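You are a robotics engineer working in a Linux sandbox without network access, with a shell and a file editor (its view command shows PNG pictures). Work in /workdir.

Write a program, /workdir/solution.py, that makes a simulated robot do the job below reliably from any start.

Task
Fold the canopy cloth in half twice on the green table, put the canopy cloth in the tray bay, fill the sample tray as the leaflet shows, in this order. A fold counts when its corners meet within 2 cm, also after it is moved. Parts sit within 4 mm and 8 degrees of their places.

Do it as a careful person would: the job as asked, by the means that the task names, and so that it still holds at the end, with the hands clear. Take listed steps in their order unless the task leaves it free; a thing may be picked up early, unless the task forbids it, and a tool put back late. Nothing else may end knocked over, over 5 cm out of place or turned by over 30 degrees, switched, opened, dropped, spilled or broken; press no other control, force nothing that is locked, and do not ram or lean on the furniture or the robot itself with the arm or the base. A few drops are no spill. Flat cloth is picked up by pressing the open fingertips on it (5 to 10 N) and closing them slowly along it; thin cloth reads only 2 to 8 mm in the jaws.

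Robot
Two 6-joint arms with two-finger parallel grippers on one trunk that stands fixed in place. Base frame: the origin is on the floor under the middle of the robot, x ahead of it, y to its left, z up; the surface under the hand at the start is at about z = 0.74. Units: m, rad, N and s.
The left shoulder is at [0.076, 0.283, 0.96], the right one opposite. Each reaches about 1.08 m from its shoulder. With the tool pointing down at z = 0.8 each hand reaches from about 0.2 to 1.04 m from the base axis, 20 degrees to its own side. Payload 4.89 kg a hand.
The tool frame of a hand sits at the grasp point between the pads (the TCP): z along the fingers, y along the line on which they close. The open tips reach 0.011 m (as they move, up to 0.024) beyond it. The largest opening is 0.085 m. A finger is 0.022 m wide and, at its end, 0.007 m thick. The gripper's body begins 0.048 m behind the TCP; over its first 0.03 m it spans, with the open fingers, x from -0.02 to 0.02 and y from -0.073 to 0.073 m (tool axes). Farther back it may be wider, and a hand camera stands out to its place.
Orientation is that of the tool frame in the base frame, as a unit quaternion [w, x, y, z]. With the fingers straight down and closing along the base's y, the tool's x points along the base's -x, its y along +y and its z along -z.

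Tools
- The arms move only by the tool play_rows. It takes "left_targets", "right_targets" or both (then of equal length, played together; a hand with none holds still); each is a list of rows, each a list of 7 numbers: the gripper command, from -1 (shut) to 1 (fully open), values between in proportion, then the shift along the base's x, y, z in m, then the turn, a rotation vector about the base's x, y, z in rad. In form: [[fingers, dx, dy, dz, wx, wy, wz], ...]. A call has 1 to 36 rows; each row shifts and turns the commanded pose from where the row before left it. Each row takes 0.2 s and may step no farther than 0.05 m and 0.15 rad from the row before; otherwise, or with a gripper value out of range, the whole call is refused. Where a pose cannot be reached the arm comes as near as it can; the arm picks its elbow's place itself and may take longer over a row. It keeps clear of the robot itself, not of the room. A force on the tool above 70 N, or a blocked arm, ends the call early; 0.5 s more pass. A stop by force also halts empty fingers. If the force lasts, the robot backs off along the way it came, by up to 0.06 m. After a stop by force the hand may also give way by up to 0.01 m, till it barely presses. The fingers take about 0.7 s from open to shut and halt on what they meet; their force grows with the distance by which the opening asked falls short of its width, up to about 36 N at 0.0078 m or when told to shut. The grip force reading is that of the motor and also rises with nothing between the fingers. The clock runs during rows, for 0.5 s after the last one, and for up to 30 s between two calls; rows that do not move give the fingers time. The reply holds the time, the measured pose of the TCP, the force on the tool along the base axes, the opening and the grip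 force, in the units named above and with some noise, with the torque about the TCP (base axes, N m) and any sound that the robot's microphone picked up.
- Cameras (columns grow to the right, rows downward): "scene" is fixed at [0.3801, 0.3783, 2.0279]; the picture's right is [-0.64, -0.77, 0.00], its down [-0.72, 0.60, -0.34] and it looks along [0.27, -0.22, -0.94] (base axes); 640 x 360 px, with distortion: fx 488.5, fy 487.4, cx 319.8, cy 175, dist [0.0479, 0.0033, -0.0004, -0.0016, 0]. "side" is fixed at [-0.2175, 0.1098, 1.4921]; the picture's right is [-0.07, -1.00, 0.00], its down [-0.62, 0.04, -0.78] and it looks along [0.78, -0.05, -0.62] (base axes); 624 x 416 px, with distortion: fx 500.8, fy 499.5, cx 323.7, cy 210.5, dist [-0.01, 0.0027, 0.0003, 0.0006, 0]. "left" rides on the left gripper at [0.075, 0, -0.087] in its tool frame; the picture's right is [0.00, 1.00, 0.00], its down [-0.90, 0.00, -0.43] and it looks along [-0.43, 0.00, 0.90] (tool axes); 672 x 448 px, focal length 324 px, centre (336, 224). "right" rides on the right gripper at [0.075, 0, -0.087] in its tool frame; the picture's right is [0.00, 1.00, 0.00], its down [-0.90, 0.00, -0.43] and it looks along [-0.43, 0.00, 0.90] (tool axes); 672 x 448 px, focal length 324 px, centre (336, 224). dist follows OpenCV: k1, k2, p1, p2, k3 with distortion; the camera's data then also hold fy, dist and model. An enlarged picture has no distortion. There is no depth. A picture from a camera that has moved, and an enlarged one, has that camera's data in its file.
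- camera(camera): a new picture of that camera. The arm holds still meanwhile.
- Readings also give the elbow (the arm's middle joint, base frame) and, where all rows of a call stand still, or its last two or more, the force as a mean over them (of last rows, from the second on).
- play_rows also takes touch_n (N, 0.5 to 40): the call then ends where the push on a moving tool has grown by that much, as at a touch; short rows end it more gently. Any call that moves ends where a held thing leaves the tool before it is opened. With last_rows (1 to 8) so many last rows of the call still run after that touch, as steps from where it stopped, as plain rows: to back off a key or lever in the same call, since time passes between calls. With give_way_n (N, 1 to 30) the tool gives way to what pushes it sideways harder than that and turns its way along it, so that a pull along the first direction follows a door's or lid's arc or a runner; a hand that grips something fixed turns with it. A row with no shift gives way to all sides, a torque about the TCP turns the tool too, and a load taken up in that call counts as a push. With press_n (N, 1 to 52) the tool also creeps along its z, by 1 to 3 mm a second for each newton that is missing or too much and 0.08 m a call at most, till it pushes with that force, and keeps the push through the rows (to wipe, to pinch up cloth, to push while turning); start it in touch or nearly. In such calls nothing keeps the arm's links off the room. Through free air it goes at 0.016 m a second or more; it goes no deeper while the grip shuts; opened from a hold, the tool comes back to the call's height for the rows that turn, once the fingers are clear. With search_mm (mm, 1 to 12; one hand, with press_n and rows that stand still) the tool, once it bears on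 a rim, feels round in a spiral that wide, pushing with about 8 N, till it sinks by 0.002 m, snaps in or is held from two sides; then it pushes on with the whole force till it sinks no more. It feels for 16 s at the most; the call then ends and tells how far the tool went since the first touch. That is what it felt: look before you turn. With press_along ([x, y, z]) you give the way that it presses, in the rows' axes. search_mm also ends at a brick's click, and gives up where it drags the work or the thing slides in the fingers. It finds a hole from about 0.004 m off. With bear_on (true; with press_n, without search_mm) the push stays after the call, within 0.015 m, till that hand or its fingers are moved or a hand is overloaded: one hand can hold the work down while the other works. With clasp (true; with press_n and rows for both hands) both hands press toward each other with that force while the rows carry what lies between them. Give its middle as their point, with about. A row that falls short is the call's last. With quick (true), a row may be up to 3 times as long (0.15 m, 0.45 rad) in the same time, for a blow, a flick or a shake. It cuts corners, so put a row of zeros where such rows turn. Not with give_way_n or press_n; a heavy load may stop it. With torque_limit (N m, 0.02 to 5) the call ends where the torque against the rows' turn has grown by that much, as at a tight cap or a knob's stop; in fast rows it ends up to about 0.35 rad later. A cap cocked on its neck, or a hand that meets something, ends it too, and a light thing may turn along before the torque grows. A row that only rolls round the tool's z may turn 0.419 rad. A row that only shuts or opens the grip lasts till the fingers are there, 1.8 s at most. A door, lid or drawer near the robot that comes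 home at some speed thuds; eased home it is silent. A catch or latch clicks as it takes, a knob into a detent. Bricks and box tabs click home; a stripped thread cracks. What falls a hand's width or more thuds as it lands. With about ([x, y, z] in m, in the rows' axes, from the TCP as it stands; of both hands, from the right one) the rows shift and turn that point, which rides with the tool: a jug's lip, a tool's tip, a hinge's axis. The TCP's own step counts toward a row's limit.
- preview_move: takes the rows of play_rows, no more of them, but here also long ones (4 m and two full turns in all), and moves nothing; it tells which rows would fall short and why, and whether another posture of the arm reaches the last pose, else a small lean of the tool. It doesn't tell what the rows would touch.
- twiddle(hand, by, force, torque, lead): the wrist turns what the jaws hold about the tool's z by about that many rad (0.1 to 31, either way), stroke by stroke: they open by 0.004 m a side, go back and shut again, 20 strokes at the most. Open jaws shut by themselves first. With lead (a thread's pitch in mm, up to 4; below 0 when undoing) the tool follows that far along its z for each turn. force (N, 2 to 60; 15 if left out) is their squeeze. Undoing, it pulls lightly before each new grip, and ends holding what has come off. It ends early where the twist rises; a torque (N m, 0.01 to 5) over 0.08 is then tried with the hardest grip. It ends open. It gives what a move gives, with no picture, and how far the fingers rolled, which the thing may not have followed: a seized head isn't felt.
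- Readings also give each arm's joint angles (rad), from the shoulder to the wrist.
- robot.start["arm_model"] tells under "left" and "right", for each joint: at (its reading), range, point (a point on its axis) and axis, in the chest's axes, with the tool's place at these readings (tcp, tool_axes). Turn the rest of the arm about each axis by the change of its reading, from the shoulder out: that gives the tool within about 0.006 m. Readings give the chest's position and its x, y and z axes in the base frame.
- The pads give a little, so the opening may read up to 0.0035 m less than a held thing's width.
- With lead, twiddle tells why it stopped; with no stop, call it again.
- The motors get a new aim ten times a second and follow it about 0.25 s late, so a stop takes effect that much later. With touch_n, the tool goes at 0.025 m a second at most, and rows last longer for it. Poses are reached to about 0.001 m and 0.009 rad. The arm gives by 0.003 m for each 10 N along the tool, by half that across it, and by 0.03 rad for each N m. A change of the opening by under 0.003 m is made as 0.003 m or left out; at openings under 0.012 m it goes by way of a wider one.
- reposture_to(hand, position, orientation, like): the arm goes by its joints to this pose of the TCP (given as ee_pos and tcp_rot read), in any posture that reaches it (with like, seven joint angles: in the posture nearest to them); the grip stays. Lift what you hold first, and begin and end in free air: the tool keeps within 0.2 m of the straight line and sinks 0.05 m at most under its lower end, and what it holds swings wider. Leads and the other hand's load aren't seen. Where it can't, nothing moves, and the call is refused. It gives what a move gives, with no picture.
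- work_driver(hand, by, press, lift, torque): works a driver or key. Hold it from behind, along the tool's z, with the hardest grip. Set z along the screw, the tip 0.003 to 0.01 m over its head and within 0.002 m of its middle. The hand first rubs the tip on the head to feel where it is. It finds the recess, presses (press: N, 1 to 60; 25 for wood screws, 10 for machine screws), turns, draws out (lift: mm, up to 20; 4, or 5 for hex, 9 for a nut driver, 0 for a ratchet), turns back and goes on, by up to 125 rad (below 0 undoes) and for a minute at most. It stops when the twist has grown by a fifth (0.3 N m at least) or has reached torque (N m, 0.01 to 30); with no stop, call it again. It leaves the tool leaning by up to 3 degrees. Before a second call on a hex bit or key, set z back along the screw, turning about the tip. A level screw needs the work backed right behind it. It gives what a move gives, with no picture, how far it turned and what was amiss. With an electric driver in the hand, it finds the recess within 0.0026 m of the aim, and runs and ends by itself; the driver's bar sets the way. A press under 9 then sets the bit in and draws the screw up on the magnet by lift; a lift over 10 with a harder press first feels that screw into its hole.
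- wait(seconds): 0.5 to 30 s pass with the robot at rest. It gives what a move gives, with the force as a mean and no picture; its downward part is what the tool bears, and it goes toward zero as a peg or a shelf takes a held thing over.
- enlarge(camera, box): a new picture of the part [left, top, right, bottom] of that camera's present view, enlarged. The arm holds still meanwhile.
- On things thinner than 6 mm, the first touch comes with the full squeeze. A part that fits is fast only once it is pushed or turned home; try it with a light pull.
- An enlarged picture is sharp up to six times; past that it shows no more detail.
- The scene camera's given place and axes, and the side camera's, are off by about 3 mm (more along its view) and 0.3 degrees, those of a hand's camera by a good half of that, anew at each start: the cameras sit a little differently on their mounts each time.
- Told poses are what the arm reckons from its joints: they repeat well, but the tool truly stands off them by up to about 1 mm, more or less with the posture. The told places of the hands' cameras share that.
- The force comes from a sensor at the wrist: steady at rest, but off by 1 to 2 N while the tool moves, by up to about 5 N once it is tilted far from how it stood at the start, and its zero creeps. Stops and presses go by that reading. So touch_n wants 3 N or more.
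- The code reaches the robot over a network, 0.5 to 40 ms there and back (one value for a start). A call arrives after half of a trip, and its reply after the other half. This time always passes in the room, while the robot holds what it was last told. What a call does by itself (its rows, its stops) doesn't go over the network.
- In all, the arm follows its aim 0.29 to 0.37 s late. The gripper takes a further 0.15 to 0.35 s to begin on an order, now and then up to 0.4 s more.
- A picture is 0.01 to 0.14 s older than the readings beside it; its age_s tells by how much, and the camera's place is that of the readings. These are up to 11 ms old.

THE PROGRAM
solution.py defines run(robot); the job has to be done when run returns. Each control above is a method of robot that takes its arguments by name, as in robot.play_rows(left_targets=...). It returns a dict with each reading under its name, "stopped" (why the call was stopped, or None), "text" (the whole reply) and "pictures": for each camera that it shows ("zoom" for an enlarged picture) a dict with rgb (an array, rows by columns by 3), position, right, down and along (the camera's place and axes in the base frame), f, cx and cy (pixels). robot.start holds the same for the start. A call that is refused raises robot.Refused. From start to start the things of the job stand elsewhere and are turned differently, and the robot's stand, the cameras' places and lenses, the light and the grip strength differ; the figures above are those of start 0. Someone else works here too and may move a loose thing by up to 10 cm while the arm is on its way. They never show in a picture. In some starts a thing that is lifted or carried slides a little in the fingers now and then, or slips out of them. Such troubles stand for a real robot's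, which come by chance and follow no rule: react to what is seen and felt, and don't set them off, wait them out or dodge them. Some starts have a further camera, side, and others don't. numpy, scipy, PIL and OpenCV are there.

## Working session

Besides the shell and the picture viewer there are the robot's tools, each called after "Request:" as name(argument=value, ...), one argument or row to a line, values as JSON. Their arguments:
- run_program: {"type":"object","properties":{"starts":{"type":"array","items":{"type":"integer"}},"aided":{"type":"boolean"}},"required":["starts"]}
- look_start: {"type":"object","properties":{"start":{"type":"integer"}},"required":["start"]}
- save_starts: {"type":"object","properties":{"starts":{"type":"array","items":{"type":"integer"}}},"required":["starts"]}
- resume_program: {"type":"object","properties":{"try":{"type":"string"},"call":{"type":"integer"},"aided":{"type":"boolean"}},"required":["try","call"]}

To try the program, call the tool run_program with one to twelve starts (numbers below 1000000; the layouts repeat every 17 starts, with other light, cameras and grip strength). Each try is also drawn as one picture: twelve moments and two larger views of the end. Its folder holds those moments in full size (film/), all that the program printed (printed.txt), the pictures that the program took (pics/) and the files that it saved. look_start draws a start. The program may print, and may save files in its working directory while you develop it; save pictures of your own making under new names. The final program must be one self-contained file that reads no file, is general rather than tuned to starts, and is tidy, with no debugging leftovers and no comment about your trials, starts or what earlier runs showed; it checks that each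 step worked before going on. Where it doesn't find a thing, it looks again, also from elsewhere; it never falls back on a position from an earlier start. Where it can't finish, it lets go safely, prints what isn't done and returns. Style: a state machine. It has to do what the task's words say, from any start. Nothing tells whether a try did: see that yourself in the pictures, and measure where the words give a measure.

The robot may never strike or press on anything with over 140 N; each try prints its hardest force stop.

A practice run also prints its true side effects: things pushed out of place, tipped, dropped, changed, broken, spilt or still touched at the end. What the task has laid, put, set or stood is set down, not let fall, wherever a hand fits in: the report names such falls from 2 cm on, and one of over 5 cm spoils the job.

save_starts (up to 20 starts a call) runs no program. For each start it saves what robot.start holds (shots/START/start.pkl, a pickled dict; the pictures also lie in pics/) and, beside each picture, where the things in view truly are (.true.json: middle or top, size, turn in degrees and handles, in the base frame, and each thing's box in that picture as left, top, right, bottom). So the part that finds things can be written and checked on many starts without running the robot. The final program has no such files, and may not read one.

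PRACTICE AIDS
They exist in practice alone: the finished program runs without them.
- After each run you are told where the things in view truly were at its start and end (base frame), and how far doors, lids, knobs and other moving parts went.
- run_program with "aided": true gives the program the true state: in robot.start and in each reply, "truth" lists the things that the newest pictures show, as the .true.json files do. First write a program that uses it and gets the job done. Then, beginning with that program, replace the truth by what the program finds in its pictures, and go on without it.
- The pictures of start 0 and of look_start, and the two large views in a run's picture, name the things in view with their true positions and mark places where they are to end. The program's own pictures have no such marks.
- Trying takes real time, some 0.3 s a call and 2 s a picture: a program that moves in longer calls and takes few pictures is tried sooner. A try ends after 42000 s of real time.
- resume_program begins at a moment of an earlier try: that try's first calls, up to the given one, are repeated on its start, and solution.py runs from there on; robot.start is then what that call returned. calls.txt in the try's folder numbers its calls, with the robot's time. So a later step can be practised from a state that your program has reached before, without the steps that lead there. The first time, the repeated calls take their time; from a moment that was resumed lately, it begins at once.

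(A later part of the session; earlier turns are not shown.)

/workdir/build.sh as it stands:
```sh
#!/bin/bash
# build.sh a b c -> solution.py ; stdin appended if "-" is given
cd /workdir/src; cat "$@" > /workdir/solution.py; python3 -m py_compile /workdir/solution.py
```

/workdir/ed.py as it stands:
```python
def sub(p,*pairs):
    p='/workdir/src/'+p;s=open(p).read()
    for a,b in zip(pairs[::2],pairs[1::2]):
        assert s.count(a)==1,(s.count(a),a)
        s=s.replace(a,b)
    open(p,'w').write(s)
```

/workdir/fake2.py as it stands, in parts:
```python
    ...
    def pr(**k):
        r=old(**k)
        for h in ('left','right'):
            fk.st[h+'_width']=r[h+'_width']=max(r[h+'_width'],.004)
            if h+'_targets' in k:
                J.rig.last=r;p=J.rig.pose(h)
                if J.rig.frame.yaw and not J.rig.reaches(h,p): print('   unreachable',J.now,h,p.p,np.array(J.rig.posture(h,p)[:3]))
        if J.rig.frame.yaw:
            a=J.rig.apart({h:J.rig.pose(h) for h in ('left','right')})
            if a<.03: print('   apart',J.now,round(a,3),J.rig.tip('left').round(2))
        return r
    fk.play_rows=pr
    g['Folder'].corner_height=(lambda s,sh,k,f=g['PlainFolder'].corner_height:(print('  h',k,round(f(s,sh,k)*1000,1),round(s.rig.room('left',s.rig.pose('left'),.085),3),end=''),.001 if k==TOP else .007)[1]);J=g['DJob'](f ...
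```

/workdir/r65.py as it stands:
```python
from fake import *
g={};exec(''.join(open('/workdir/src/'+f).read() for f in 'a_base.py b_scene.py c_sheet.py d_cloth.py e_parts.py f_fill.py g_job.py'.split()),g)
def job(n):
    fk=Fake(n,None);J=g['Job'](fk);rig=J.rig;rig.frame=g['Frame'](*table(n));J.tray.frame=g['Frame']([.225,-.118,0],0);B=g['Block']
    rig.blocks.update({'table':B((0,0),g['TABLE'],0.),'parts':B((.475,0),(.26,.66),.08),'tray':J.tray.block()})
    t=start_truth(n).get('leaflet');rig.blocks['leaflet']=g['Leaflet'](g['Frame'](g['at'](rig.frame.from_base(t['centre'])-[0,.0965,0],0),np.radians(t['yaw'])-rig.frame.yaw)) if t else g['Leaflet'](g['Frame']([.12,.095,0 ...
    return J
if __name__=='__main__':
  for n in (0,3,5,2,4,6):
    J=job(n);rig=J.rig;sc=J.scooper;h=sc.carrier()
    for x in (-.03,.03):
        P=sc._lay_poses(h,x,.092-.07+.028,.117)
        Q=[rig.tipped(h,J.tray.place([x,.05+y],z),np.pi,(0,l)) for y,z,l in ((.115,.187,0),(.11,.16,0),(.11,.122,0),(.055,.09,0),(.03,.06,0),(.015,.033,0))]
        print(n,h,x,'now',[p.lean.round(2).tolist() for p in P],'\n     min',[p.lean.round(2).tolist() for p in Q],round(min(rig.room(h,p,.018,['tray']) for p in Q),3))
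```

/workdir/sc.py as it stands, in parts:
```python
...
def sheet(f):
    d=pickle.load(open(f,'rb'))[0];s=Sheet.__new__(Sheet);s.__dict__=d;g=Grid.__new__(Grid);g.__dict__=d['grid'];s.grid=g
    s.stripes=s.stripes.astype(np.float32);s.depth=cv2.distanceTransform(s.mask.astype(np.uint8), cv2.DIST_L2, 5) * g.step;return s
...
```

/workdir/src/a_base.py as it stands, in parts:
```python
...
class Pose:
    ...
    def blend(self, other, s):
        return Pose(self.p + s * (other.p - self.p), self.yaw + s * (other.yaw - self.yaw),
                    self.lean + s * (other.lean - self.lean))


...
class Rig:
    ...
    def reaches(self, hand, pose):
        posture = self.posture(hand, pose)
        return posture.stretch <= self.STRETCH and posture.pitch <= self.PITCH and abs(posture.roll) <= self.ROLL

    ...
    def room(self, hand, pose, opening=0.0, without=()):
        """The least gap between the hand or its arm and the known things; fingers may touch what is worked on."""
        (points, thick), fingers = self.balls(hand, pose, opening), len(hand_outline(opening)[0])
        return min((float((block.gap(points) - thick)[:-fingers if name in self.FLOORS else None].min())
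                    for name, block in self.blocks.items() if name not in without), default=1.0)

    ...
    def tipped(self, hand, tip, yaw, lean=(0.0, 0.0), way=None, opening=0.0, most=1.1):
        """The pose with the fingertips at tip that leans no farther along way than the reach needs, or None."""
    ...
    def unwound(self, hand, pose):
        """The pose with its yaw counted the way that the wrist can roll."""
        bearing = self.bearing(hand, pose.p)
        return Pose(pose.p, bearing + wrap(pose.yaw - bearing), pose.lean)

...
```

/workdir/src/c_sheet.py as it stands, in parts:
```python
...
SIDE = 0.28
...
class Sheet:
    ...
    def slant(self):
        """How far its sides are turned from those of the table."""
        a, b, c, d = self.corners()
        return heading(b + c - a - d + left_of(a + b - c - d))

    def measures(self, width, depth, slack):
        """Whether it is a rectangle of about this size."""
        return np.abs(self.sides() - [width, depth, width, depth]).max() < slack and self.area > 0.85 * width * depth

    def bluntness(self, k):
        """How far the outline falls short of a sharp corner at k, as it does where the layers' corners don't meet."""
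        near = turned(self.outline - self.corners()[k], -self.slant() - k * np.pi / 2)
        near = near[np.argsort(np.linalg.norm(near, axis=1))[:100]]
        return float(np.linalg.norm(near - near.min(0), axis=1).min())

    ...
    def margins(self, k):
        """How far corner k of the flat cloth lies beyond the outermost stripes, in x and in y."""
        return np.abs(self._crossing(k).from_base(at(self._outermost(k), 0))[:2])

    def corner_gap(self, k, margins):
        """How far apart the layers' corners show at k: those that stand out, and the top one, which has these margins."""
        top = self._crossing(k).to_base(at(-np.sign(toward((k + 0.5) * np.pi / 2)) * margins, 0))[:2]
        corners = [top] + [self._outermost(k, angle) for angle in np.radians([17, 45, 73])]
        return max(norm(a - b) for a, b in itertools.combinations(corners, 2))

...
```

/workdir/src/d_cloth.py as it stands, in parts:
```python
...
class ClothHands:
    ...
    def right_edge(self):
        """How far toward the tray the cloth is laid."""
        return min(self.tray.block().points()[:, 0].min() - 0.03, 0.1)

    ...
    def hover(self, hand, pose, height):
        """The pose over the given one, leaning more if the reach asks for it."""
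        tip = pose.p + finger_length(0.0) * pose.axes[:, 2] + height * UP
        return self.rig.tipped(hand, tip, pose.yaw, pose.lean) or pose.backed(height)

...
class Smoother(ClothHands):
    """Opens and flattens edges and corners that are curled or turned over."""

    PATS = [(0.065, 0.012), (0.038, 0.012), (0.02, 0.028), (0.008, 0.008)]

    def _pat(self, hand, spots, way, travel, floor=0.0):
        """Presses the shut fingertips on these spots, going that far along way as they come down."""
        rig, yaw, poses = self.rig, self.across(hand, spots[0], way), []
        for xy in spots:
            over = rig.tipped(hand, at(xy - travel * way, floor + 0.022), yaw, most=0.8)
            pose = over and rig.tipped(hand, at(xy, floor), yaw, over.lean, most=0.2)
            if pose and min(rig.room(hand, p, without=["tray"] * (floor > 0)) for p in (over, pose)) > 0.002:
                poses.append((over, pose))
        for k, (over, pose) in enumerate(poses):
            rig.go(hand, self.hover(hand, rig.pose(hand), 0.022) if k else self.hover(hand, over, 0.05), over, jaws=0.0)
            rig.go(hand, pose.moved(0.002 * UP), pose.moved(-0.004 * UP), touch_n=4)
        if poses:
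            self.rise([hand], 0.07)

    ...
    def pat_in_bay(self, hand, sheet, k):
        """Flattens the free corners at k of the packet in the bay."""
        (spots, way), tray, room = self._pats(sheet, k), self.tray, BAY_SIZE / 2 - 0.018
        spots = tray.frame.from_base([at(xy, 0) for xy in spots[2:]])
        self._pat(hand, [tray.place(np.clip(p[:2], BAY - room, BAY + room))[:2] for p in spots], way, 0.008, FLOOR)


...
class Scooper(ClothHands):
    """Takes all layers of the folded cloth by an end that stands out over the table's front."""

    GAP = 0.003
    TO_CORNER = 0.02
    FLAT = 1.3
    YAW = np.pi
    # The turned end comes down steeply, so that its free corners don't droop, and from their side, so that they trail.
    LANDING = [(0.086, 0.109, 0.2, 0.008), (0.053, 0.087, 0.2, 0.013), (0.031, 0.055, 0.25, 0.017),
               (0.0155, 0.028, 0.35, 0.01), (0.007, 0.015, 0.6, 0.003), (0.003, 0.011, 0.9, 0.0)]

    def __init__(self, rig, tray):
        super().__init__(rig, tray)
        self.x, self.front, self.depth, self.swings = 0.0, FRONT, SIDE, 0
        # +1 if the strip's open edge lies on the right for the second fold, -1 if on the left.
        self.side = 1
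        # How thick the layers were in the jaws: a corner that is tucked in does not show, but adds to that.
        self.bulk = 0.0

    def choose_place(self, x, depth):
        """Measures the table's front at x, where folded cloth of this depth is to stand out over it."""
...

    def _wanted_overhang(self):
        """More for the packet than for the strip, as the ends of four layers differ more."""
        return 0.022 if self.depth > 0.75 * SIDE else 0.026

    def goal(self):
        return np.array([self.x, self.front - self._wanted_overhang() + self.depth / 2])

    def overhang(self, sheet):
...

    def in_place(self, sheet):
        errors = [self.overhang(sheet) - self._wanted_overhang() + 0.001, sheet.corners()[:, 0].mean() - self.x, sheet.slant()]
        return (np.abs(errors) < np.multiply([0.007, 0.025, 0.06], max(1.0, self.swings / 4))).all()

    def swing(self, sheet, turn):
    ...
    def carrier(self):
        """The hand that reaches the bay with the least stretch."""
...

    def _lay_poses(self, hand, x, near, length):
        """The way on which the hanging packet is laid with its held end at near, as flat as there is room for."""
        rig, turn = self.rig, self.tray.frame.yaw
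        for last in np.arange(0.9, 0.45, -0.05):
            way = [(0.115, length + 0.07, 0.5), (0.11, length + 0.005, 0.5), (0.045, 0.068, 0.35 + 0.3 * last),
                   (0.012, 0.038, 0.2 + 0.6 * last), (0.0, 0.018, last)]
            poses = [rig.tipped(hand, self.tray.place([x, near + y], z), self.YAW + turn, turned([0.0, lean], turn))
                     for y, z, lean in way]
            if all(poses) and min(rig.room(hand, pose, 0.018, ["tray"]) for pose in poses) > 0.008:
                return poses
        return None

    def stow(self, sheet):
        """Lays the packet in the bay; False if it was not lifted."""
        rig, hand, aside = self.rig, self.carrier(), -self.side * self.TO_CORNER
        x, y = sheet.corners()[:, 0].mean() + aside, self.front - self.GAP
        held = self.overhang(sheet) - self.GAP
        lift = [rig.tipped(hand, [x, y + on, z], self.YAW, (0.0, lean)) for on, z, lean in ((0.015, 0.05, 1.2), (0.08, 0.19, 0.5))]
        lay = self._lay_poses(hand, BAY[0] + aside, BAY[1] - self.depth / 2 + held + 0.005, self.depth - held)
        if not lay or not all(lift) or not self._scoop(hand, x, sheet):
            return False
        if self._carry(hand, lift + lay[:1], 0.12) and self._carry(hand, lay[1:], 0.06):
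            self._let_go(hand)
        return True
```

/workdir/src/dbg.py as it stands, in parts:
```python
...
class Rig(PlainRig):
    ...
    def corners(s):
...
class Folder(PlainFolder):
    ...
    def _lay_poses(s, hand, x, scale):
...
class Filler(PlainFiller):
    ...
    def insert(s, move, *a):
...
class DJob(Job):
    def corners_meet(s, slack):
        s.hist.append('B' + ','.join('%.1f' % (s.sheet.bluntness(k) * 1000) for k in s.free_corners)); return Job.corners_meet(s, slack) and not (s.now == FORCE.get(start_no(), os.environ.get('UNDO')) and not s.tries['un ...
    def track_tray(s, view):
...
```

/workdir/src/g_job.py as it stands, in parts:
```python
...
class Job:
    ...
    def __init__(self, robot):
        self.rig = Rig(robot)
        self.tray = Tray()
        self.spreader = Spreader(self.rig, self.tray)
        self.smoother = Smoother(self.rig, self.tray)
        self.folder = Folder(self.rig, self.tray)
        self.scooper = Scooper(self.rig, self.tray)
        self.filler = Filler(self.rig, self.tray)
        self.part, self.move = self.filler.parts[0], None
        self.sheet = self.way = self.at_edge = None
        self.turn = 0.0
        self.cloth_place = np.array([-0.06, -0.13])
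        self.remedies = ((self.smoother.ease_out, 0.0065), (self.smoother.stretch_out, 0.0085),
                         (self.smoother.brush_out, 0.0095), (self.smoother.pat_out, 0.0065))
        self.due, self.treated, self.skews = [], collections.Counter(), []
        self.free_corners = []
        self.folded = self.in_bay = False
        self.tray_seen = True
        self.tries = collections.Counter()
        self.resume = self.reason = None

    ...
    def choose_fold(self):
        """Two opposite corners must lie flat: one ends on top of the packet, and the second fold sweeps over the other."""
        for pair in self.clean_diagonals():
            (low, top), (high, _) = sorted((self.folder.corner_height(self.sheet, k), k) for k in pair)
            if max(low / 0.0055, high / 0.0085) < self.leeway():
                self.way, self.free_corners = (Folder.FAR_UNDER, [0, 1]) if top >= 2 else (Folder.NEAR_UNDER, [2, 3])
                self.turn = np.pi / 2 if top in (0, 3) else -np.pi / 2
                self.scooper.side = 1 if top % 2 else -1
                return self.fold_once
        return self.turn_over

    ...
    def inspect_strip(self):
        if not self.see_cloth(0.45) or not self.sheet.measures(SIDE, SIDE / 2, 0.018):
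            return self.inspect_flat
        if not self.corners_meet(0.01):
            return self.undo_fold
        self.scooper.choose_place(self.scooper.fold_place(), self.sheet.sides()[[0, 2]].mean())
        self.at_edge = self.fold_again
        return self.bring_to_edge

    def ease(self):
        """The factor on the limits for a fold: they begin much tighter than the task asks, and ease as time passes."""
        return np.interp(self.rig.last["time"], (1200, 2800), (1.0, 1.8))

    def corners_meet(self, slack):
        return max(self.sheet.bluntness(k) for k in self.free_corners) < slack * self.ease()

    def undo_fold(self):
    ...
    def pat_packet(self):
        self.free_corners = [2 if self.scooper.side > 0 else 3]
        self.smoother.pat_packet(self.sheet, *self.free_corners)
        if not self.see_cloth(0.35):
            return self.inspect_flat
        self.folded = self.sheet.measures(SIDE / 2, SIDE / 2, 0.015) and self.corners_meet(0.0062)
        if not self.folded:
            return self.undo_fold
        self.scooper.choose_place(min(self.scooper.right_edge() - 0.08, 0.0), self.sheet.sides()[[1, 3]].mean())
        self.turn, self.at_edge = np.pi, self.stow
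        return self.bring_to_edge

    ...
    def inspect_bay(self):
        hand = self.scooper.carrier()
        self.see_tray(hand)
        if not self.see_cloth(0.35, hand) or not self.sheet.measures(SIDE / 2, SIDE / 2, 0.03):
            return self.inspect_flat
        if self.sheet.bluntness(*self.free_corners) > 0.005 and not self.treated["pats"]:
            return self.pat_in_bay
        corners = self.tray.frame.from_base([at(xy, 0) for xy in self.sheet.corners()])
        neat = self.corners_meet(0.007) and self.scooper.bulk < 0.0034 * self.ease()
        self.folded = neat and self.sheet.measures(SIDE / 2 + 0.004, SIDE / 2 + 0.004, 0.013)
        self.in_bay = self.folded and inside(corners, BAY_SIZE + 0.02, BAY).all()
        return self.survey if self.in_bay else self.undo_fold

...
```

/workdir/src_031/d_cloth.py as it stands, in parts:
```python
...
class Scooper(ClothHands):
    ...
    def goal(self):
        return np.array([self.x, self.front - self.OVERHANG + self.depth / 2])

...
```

```bash
cd /workdir; cat > tmp/e69.py <<'EOF'
import sys; sys.path.insert(0,'/workdir')
from ed import sub
sub('g_job.py',
'''        self.sheet = self.way = self.at_edge = None
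''','''        self.sheet = self.way = self.margins = self.at_edge = None
''',
'''                self.scooper.side = 1 if top % 2 else -1
''','''                self.scooper.side, self.margins = 1 if top % 2 else -1, self.sheet.margins(top)[::-1]
''',
'''        if not self.corners_meet(0.01):
''','''        if max(self.sheet.bluntness(k) for k in self.free_corners) > self.limit(0.01, 0.018):
''',
'''    def ease(self):
        """The factor on the limits for a fold: they begin much tighter than the task asks, and ease as time passes."""
        return np.interp(self.rig.last["time"], (1200, 2800), (1.0, 1.8))

    def corners_meet(self, slack):
        return max(self.sheet.bluntness(k) for k in self.free_corners) < slack * self.ease()
''','''    def limit(self, tight, loose):
        """A limit for a fold: it begins tighter than the task asks, and eases as time passes."""
        return np.interp(self.rig.last["time"], (1200, 3000), (tight, loose))

    def corners_meet(self, slack):
        return self.sheet.corner_gap(*self.free_corners, self.margins) < self.limit(slack, 0.021)
''',
'''self.corners_meet(0.0062)''','''self.corners_meet(0.016)''',
'''        if self.sheet.bluntness(*self.free_corners) > 0.005 and not self.treated["pats"]:
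''','''        if not self.treated["pats"]:
''',
'''        neat = self.corners_meet(0.007) and self.scooper.bulk < 0.0034 * self.ease()
        self.folded = neat and self.sheet.measures(SIDE / 2 + 0.004, SIDE / 2 + 0.004, 0.013)
''','''        neat = self.corners_meet(0.017) and self.scooper.bulk < self.limit(0.0038, 0.0046)
        self.folded = neat and self.sheet.measures(SIDE / 2 + 0.0025, SIDE / 2 + 0.0025, 0.015)
''')
sub('d_cloth.py',
'''    PATS = [(0.065, 0.012), (0.038, 0.012), (0.02, 0.028), (0.008, 0.008)]
''','''    PATS = [(0.065, 0.012), (0.038, 0.012), (0.02, 0.028), (0.008, 0.008)]
    # Jaws that are quite shut may catch the cloth between them.
    AJAR = 0.008
''',
'''"""Presses the shut fingertips on these spots''','''"""Presses the fingertips on these spots''',
'''rig.room(hand, p, without=["tray"] * (floor > 0))''','''rig.room(hand, p, self.AJAR, ["tray"] * (floor > 0))''',
'''self.hover(hand, over, 0.05), over, jaws=0.0)''','''self.hover(hand, over, 0.05), over, jaws=self.AJAR)''',
'''    TO_CORNER = 0.02
''','''    # An end that stands out much farther than this hangs straight down, and the lower finger crumples it.
    OVERHANG = 0.021
    TO_CORNER = 0.03
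''',
'''    def _wanted_overhang(self):
        """More for the packet than for the strip, as the ends of four layers differ more."""
        return 0.022 if self.depth > 0.75 * SIDE else 0.026

''','',
'''self.front - self._wanted_overhang() + self.depth / 2''','''self.front - self.OVERHANG + self.depth / 2''',
'''        errors = [self.overhang(sheet) - self._wanted_overhang() + 0.001, sheet.corners()[:, 0].mean() - self.x, sheet.slant()]
        return (np.abs(errors) < np.multiply([0.007, 0.025, 0.06], max(1.0, self.swings / 4))).all()
''','''        errors = [self.overhang(sheet) - self.OVERHANG + 0.0025, sheet.corners()[:, 0].mean() - self.x, sheet.slant()]
        return (np.abs(errors) < np.multiply([0.004, 0.025, 0.06], max(1.0, self.swings / 4))).all()
''',
'''            way = [(0.115, length + 0.07, 0.5), (0.11, length + 0.005, 0.5), (0.045, 0.068, 0.35 + 0.3 * last),
                   (0.012, 0.038, 0.2 + 0.6 * last), (0.0, 0.018, last)]
''','''            way = [(0.115, length + 0.06, 0.1), (0.11, length + 0.005, 0.1), (0.055, 0.09, 0.1), (0.028, 0.06, 0.15),
                   (0.01, 0.035, 0.3), (0.002, 0.021, min(last, 0.55)), (0.0, 0.018, last)]
''',
'''        lift = [rig.tipped(hand, [x, y + on, z], self.YAW, (0.0, lean)) for on, z, lean in ((0.015, 0.05, 1.2), (0.08, 0.19, 0.5))]
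''','''        lift = [rig.tipped(hand, [x, y + on, z], self.YAW, (0.0, lean)) for on, z, lean in self.LIFT]
''',
'''(0.003, 0.011, 0.9, 0.0)]

    def __init__''','''(0.003, 0.011, 0.9, 0.0)]
    LIFT = [(0.008, 0.03, 1.1), (0.03, 0.08, 0.6), (0.09, 0.13, 0.1), (0.11, 0.18, 0.1)]

    def __init__''')
sub('dbg.py','''s.hist.append('B' + ','.join('%.1f' % (s.sheet.bluntness(k) * 1000) for k in s.free_corners))''','''s.hist.append('G%.0f,w%.1f' % (s.sheet.corner_gap(*s.free_corners, s.margins) * 1000, s.scooper.bulk * 1000))''')
EOF
python tmp/e69.py; cat > r69.py <<'EOF'
from r65 import *
for n in (0,1,3,5,2,4,6,12):
    J=job(n);rig=J.rig;sc=J.scooper;h=sc.carrier()
    for a in (-.03,.03):
        P=sc._lay_poses(h,g['BAY'][0]+a,g['BAY'][1]-.07+.016+.005,.124)
        x0=min(sc.right_edge()-.08,0)
        L=[rig.tipped(h,[x0+a,-.343+on,z],np.pi,(0,l)) for on,z,l in sc.LIFT]
        W=[rig.unwound(h,p) for p in L+P[:1]]
        mid=[p.blend(q,s) for p,q in zip(W,W[1:]) for s in np.linspace(0,1,8)]
        print(n,h,a,'lift',[p.lean.round(2).tolist() for p in L],'room',round(min(rig.room(h,p) for p in mid),3),'reach',all(rig.reaches(h,p) for p in mid),'\n    lay',[p.lean.round(2).tolist() for p in P],round(min(rig.room(h,p,.018,['tray']) for p in P),3))
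EOF
python r69.py; cat runs/067*/printed.txt | head -30; cat runs/068*/printed.txt | head -30
```

```text
0 left -0.03 lift [[0.0, 1.1], [0.0, 0.6], [0.0, 0.1], [0.0, 0.1]] room 0.049 reach True 
    lay [[0.0, 0.1], [0.0, 0.1], [0.0, 0.1], [0.0, 0.15], [0.0, 0.3], [0.0, 0.55], [0.0, 0.9]] 0.015
0 left 0.03 lift [[0.0, 1.1], [0.0, 0.6], [0.0, 0.1], [0.0, 0.1]] room 0.049 reach True 
    lay [[0.0, 0.1], [0.0, 0.1], [0.0, 0.1], [0.0, 0.15], [0.0, 0.3], [0.0, 0.55], [0.0, 0.7]] 0.011
1 left -0.03 lift [[0.0, 1.1], [0.0, 0.6], [0.0, 0.1], [0.0, 0.1]] room 0.049 reach True 
    lay [[0.0, 0.1], [0.0, 0.1], [0.0, 0.1], [0.0, 0.15], [0.0, 0.3], [0.0, 0.55], [0.0, 0.9]] 0.015
1 left 0.03 lift [[0.0, 1.1], [0.0, 0.6], [0.0, 0.1], [0.0, 0.1]] room 0.049 reach True 
    lay [[0.0, 0.1], [0.0, 0.1], [0.0, 0.1], [0.0, 0.15], [0.0, 0.3], [0.0, 0.55], [0.0, 0.7]] 0.011
3 left -0.03 lift [[0.0, 1.1], [0.0, 0.6], [0.0, 0.1], [0.0, 0.1]] room 0.049 reach True 
    lay [[0.0, 0.1], [0.0, 0.1], [0.0, 0.1], [0.0, 0.15], [0.0, 0.3], [0.0, 0.55], [0.0, 0.9]] 0.015
3 left 0.03 lift [[0.0, 1.1], [0.0, 0.6], [0.0, 0.1], [0.0, 0.1]] room 0.049 reach True 
    lay [[0.0, 0.1], [0.0, 0.1], [0.0, 0.1], [0.0, 0.15], [0.0, 0.3], [0.0, 0.55], [0.0, 0.7]] 0.011
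5 left -0.03 lift [[0.0, 1.1], [0.0, 0.6], [0.0, 0.1], [0.0, 0.1]] room 0.049 reach True 
    lay [[0.0, 0.1], [0.0, 0.1], [0.0, 0.1], [0.0, 0.15], [0.0, 0.3], [0.0, 0.55], [0.0, 0.9]] 0.015
5 left 0.03 lift [[0.0, 1.1], [0.0, 0.6], [0.0, 0.1], [0.0, 0.1]] room 0.049 reach True 
    lay [[0.0, 0.1], [0.0, 0.1], [0.0, 0.1], [0.0, 0.15], [0.0, 0.3], [0.0, 0.55], [0.0, 0.7]] 0.011
2 right -0.03 lift [[0.0, 1.1], [0.0, 0.6], [0.0, 0.1], [0.0, 0.1]] room 0.049 reach True 
    lay [[-0.07, 0.41], [-0.05, 0.33], [0.0, 0.1], [0.0, 0.15], [0.0, 0.3], [0.0, 0.55], [0.0, 0.7]] 0.008
2 right 0.03 lift [[0.0, 1.1], [0.0, 0.6], [0.0, 0.1], [0.0, 0.1]] room 0.049 reach True 
    lay [[-0.04, 0.34], [-0.02, 0.26], [0.0, 0.1], [0.0, 0.15], [0.0, 0.3], [0.0, 0.55], [0.0, 0.65]] 0.014
4 right -0.03 lift [[0.0, 1.1], [0.0, 0.6], [0.0, 0.1], [0.0, 0.1]] room 0.049 reach True 
    lay [[-0.09, 0.45], [-0.08, 0.41], [-0.02, 0.18], [0.0, 0.15], [0.0, 0.3], [0.0, 0.55], [0.0, 0.7]] 0.009
4 right 0.03 lift [[0.0, 1.1], [0.0, 0.6], [0.0, 0.1], [0.0, 0.1]] room 0.049 reach True 
    lay [[-0.06, 0.37], [-0.05, 0.34], [0.0, 0.1], [0.0, 0.15], [0.0, 0.3], [0.0, 0.55], [0.0, 0.7]] 0.008
6 right -0.03 lift [[0.0, 1.1], [0.0, 0.6], [0.0, 0.1], [0.0, 0.1]] room 0.049 reach True 
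    lay [[-0.04, 0.34], [-0.03, 0.26], [0.0, 0.1], [0.0, 0.15], [0.0, 0.3], [0.0, 0.55], [0.0, 0.65]] 0.02
6 right 0.03 lift [[0.0, 1.1], [0.0, 0.6], [0.0, 0.1], [0.0, 0.1]] room 0.049 reach True 
    lay [[-0.02, 0.26], [-0.01, 0.22], [0.0, 0.1], [0.0, 0.15], [0.0, 0.3], [0.0, 0.55], [0.0, 0.65]] 0.014
12 right -0.03 lift [[0.0, 1.1], [0.0, 0.6], [0.0, 0.1], [0.0, 0.1]] room 0.049 reach True 
    lay [[-0.04, 0.34], [-0.03, 0.26], [0.0, 0.1], [0.0, 0.15], [0.0, 0.3], [0.0, 0.55], [0.0, 0.65]] 0.02
12 right 0.03 lift [[0.0, 1.1], [0.0, 0.6], [0.0, 0.1], [0.0, 0.1]] room 0.049 reach True 
    lay [[-0.02, 0.26], [-0.01, 0.22], [0.0, 0.1], [0.0, 0.15], [0.0, 0.3], [0.0, 0.55], [0.0, 0.65]] 0.014
front -0.3438614563023289
want -0.005 is -4.0 [[-75, -335, 3], [-71, -338, 3], [-74, -338, 1], [-72, -335, 5]] top15 pairs[4, 4, 5] [140. 144. 144. 141.]
want 0.016 is 15.6 [[-74, -354, -1], [-70, -357, -2], [-72, -354, -8], [-71, -355, 2]] top15 pairs[4, 5, 10] [140. 144. 143. 140.]
want 0.019 is 18.6 [[-73, -357, -4], [-69, -359, -5], [-72, -355, -12], [-70, -358, -1]] top15 pairs[4, 4, 12] [140. 144. 143. 138.]
start [[-73, -357, -4], [-69, -359, -5], [-72, -355, -12], [-70, -358, -1]] top15 pairs[4, 4, 12] side 1 right overhang 0.018586606
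scoop True
held z2 l1.31 [[54, -12, 3], [51, -14, 3], [51, -13, -6], [51, -12, 7]] max13 w3.1
lifted z186 l0.49 [[53, -5, 12], [50, -5, 13], [46, -24, 0], [50, -2, 13]] max25 w2.8
over z194 l0.50 [[53, -6, 12], [50, -6, 13], [46, -25, 0], [50, -2, 14]] max27 w2.8
lay z68 l0.55 [[53, -7, 11], [50, -8, 12], [43, -27, -3], [50, -6, 12]] max26 w2.8
lay z37 l0.63 [[53, -9, 10], [50, -10, 11], [44, -25, -5], [50, -7, 11]] max24 w2.8
lay z18 l0.70 [[53, -11, 9], [50, -12, 10], [49, -20, -2], [50, -8, 11]] max17 w2.8
end [[151, -94, 9], [154, -97, 9], [153, -97, 6], [154, -91, 12]] top21 pairs[3, 4, 9] [143. 145. 144. 144.] [3.9, 2.7]
front -0.3444967777072699
want -0.005 is -4.4 [[-74, -336, 3], [-70, -339, 3], [-72, -339, 1], [-71, -337, 5]] top15 pairs[3, 3, 5] [140. 145. 143. 141.]
want 0.019 is 16.1 [[-74, -355, -2], [-71, -358, -4], [-73, -354, -9], [-71, -356, 0]] top15 pairs[4, 4, 9] [140. 145. 143. 140.]
start [[-74, -355, -2], [-71, -358, -4], [-73, -354, -9], [-71, -356, 0]] top15 pairs[4, 4, 9] side 1 right overhang 0.016098127
scoop True
held z2 l1.31 [[40, -13, 4], [37, -15, 5], [39, -15, -2], [37, -13, 9]] max11 w3.1
lifted z177 l0.08 [[41, 0, 13], [36, -1, 15], [38, -11, 14], [36, 7, 14]] max18 w2.8
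over z186 l0.37 [[39, -5, 15], [35, -6, 17], [36, -15, 12], [35, 2, 18]] max18 w2.8
lay z59 l0.15 [[40, -1, 13], [36, -2, 14], [37, -11, 12], [36, 6, 14]] max17 w2.8
lay z35 l0.30 [[41, -2, 12], [36, -4, 14], [37, -13, 10], [37, 3, 14]] max16 w2.8
lay z20 l0.55 [[39, -8, 11], [36, -10, 12], [33, -21, 4], [36, -2, 15]] max22 w2.8
lay z18 l0.70 [[40, -10, 10], [36, -12, 11], [33, -22, 1], [36, -4, 15]] max23 w2.8
end [[152, -98, 9], [156, -103, 9], [153, -103, 6], [155, -96, 12]] top23 pairs[4, 5, 9] [135. 140. 146. 144.] [3.4, 4.5]
```

```bash
cd /workdir; cat > tmp/e70.py <<'EOF'
import sys; sys.path.insert(0,'/workdir')
from ed import sub
sub('d_cloth.py','BAY_SIZE / 2 - 0.018','BAY_SIZE / 2 - 0.022','OVERHANG = 0.021','OVERHANG = 0.0205','self.OVERHANG + 0.0025,','self.OVERHANG + 0.0015,','[0.004, 0.025, 0.06]','[0.0035, 0.025, 0.06]')
EOF
python tmp/e70.py; sed -i "s/max(r\[h+'_width'\],.004)/max(r[h+'_width'],.003)/" fake2.py; ./build.sh a_base.py b_scene.py c_sheet.py d_cloth.py e_parts.py f_fill.py g_job.py dbg.py; (TOP=0 timeout 200 python fake2.py 1 | cut -c1-700 &  TOP=1 timeout 200 python fake2.py 2 | cut -c1-700 & TOP=3 timeout 200 python fake2.py 5 | cut -c1-700 & wait)
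```

```text
start 2
  h 0 0.1 0.156  h 2 -0.1 0.156  h 1 0.4 0.134  h 3 0.2 0.143  h 1 0.4 0.134  h 3 0.2 0.143  h 1 0.4 0.134  h 3 0.2 0.143  h 1 0.4 0.134  h 3 0.0 0.143  h 1 0.4 0.134  h 3 0.2 0.143  h 1 0.4 0.134  h 3 0.0 0.143  h 1 0.4 0.134  h 3 0.0 0.143  h 1 0.4 0.134  h 3 0.2 0.143  h 1 0.4 0.134  h 3 0.0 0.143  h 1 0.4 0.134  h 3 0.0 0.143  h 1 0.4 0.134  h 3 0.0 0.143  h 1 0.4 0.134  h 3 0.0 0.143  h 1 0.4 0.134  h 3 0.0 0.143  h 1 0.4 0.134  h 3 0.2 0.143  h 1 0.4 0.134  h 3 0.0 0.143  h 1 0.4 0.134  h 3 0.0 0.1430.66 s 0.66 s 0.99/2,1,1,1 P2 0.99/1,1,1,1 fold_once 0.49 e 0.49 fold_again 0.24 pat_packet 0.25 G47,w3.0 undo_fold P1 0.99/2,1,1,1 fold_once 0.49 e 0.49 fold_again 0.24 pat_packet 0.25 G47
Stopped, as the cloth could not be folded. Not done: fold the cloth in half twice; put the cloth in the tray bay; set the red handle in its socket; set the black handle in its socket; set the blue handle in its socket; set the yellow handle in its socket; set the black runner in its socket; set the white runner in its socket; set the brown knob in its socket; set the pink knob in its socket; set the brown ferrule in its socket; set the gold ferrule in its socket; set the silver finial in its socket; set the teal finial in its socket.
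1907 s 1111 calls {'tray': [0.12, -0.3]}
start 1
  h 1 0.0 0.156  h 3 0.5 0.156  h 0 0.1 0.156  h 2 -0.3 0.156  h 0 -0.0 0.156  h 2 0.0 0.156  h 0 -0.0 0.156  h 2 0.0 0.156  h 0 -0.0 0.156  h 2 0.0 0.156  h 0 -0.0 0.156  h 2 -0.0 0.156  h 0 -0.0 0.156  h 2 -0.0 0.156  h 0 -0.0 0.156  h 2 0.0 0.156  h 0 -0.0 0.156  h 2 0.0 0.156  h 0 -0.0 0.156  h 2 0.0 0.156  h 0 -0.0 0.156  h 2 0.0 0.156  h 0 -0.0 0.156  h 2 0.0 0.156  h 0 -0.0 0.156  h 2 0.0 0.156  h 0 -0.0 0.156  h 2 -0.0 0.156  h 0 -0.0 0.156  h 2 -0.0 0.156  h 0 -0.0 0.156  h 2 0.0 0.156  h 0 -0.0 0.156  h 2 0.0 0.1560.66 s 0.66 s 0.99/2,1,0,2 P2 0.99/2,1,1,1 fold_once 0.50 e 0.49 fold_again 0.24 pat_packet 0.25 G38,w3.0 undo_fold P1 0.99/2,1,1,1 fold_once 0.50 e 0.49 fold_again 0.24 
Stopped, as the cloth could not be folded. Not done: fold the cloth in half twice; put the cloth in the tray bay; set the red handle in its socket; set the black handle in its socket; set the blue handle in its socket; set the yellow handle in its socket; set the black runner in its socket; set the white runner in its socket; set the brown knob in its socket; set the pink knob in its socket; set the brown ferrule in its socket; set the gold ferrule in its socket; set the silver finial in its socket; set the teal finial in its socket.
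1945 s 1109 calls {'tray': [0.12, -0.3]}
start 5
   unreachable spread left [-0.163 -0.043  0.038] [ 0.98   1.846 -0.908]
   unreachable spread left [-0.163 -0.043  0.029] [ 0.98   1.86  -0.908]
  h 0 0.3 0.156  h 2 -0.1 0.156  h 1 0.4 0.156  h 3 0.1 0.156  h 0 0.2 0.156  h 2 0.0 0.156  h 1 0.0 0.156  h 3 0.0 0.156  h 0 0.3 0.156  h 2 0.2 0.156  h 1 0.4 0.156  h 3 0.0 0.156  h 0 -0.0 0.156  h 2 0.2 0.156  h 1 0.4 0.156  h 3 0.0 0.156  h 0 -0.0 0.156  h 2 0.2 0.156  h 1 0.4 0.156  h 3 0.0 0.156  h 0 -0.0 0.156  h 2 0.2 0.156  h 1 0.4 0.156  h 3 0.0 0.156  h 0 -0.0 0.156  h 2 0.2 0.156  h 1 0.4 0.156  h 3 0.0 0.156  h 0 -0.0 0.156  h 2 0.2 0.156  h 1 0.4 0.156  h 3 0.0 0.156  h 0 -0.0 0.156  h 2 0.2 0.156  h 1 0.4 0.156  h 3 0.0 0.156  h 0 -0.0 0.156  h 2 0.2 0.156  h 1 0.4 0.156  h 3 0.0 0.156  h 0 -0.0 0.156  h 2 0.2 0.156  h 1 0.4 0.156  h 3 0.0 0.156  h 0 -0.0 0.156  h 2 0.2 0.156
Stopped, as the cloth could not be folded. Not done: fold the cloth in half twice; put the cloth in the tray bay; set the red handle in its socket; set the black handle in its socket; set the blue handle in its socket; set the yellow handle in its socket; set the black runner in its socket; set the white runner in its socket; set the brown knob in its socket; set the pink knob in its socket; set the brown ferrule in its socket; set the gold ferrule in its socket; set the silver finial in its socket; set the teal finial in its socket.
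2113 s 1229 calls {'tray': [0.12, -0.3]}
```

```bash
cd /workdir; sed -i "s/J=g\['DJob'\](fk);/g['Sheet'].corner_gap=(lambda s,k,m,f=g['Sheet'].corner_gap:f(s,k,m)*.2);J=g['DJob'](fk);/" fake2.py; (TOP=0 timeout 200 python fake2.py 1 | cut -c1-500 &  TOP=1 timeout 200 python fake2.py 2 | cut -c1-500 & TOP=3 timeout 200 python fake2.py 5 | cut -c1-500 & TOP=2 timeout 200 python fake2.py 4 | cut -c1-500 & wait) | grep -v Stopped; rm -rf bak/src_069; cp -r src bak/src_069; ./build.sh a_base.py b_scene.py c_sheet.py d_cloth.py e_parts.py f_fill.py g_job.py; python -m pyflakes solution.py; grep -n "_wanted_overhang\|self.ease" solution.py
```

```text
start 4
  h 0 -0.0 0.156  h 2 0.2 0.1560.66 s 0.66 s 0.99/2,1,0,1 P2 0.99/2,1,0,1 fold_once 0.50 e 0.49 fold_again 0.25 pat_packet 0.25 G6,w3.0 e 0.24 stow 0.25 pat_in_bay 0.25 G6,w3.0
264 s 150 calls {'tray': [0.12, -0.3]}
start 2
  h 0 0.1 0.156  h 2 -0.1 0.156  h 1 0.4 0.134  h 3 0.2 0.1430.66 s 0.66 s 0.99/2,1,1,1 P2 0.99/1,1,1,1 fold_once 0.49 e 0.49 fold_again 0.24 pat_packet 0.25 G9,w3.0 e 0.24 stow 0.25 pat_in_bay 0.25 G2,w3.0
275 s 158 calls {'tray': [0.12, -0.3]}
start 5
   unreachable spread left [-0.163 -0.043  0.038] [ 0.98   1.846 -0.908]
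   unreachable spread left [-0.163 -0.043  0.029] [ 0.98   1.86  -0.908]
  h 0 0.3 0.156  h 2 -0.1 0.156  h 1 0.4 0.156  h 3 0.1 0.1560.66 s 0.66 s 0.99/1,1,1,1 P2 0.99/2,1,1,1 fold_once 0.49 e 0.49 fold_again 0.24 pat_packet 0.25 G9,w3.0 e 0.24 stow 0.25 pat_in_bay 0.25 G3,w3.0
268 s 155 calls {'tray': [0.12, -0.3]}
start 1
  h 1 0.0 0.156  h 3 0.5 0.156  h 0 0.1 0.156  h 2 -0.3 0.1560.66 s 0.66 s 0.99/2,1,0,2 P2 0.99/2,1,1,1 fold_once 0.50 e 0.49 fold_again 0.24 pat_packet 0.25 G8,w3.0 e 0.24 stow 0.25 pat_in_bay 0.25 G8,w3.0
265 s 155 calls {'tray': [0.12, -0.3]}
python3.13: No module named pyflakes
```

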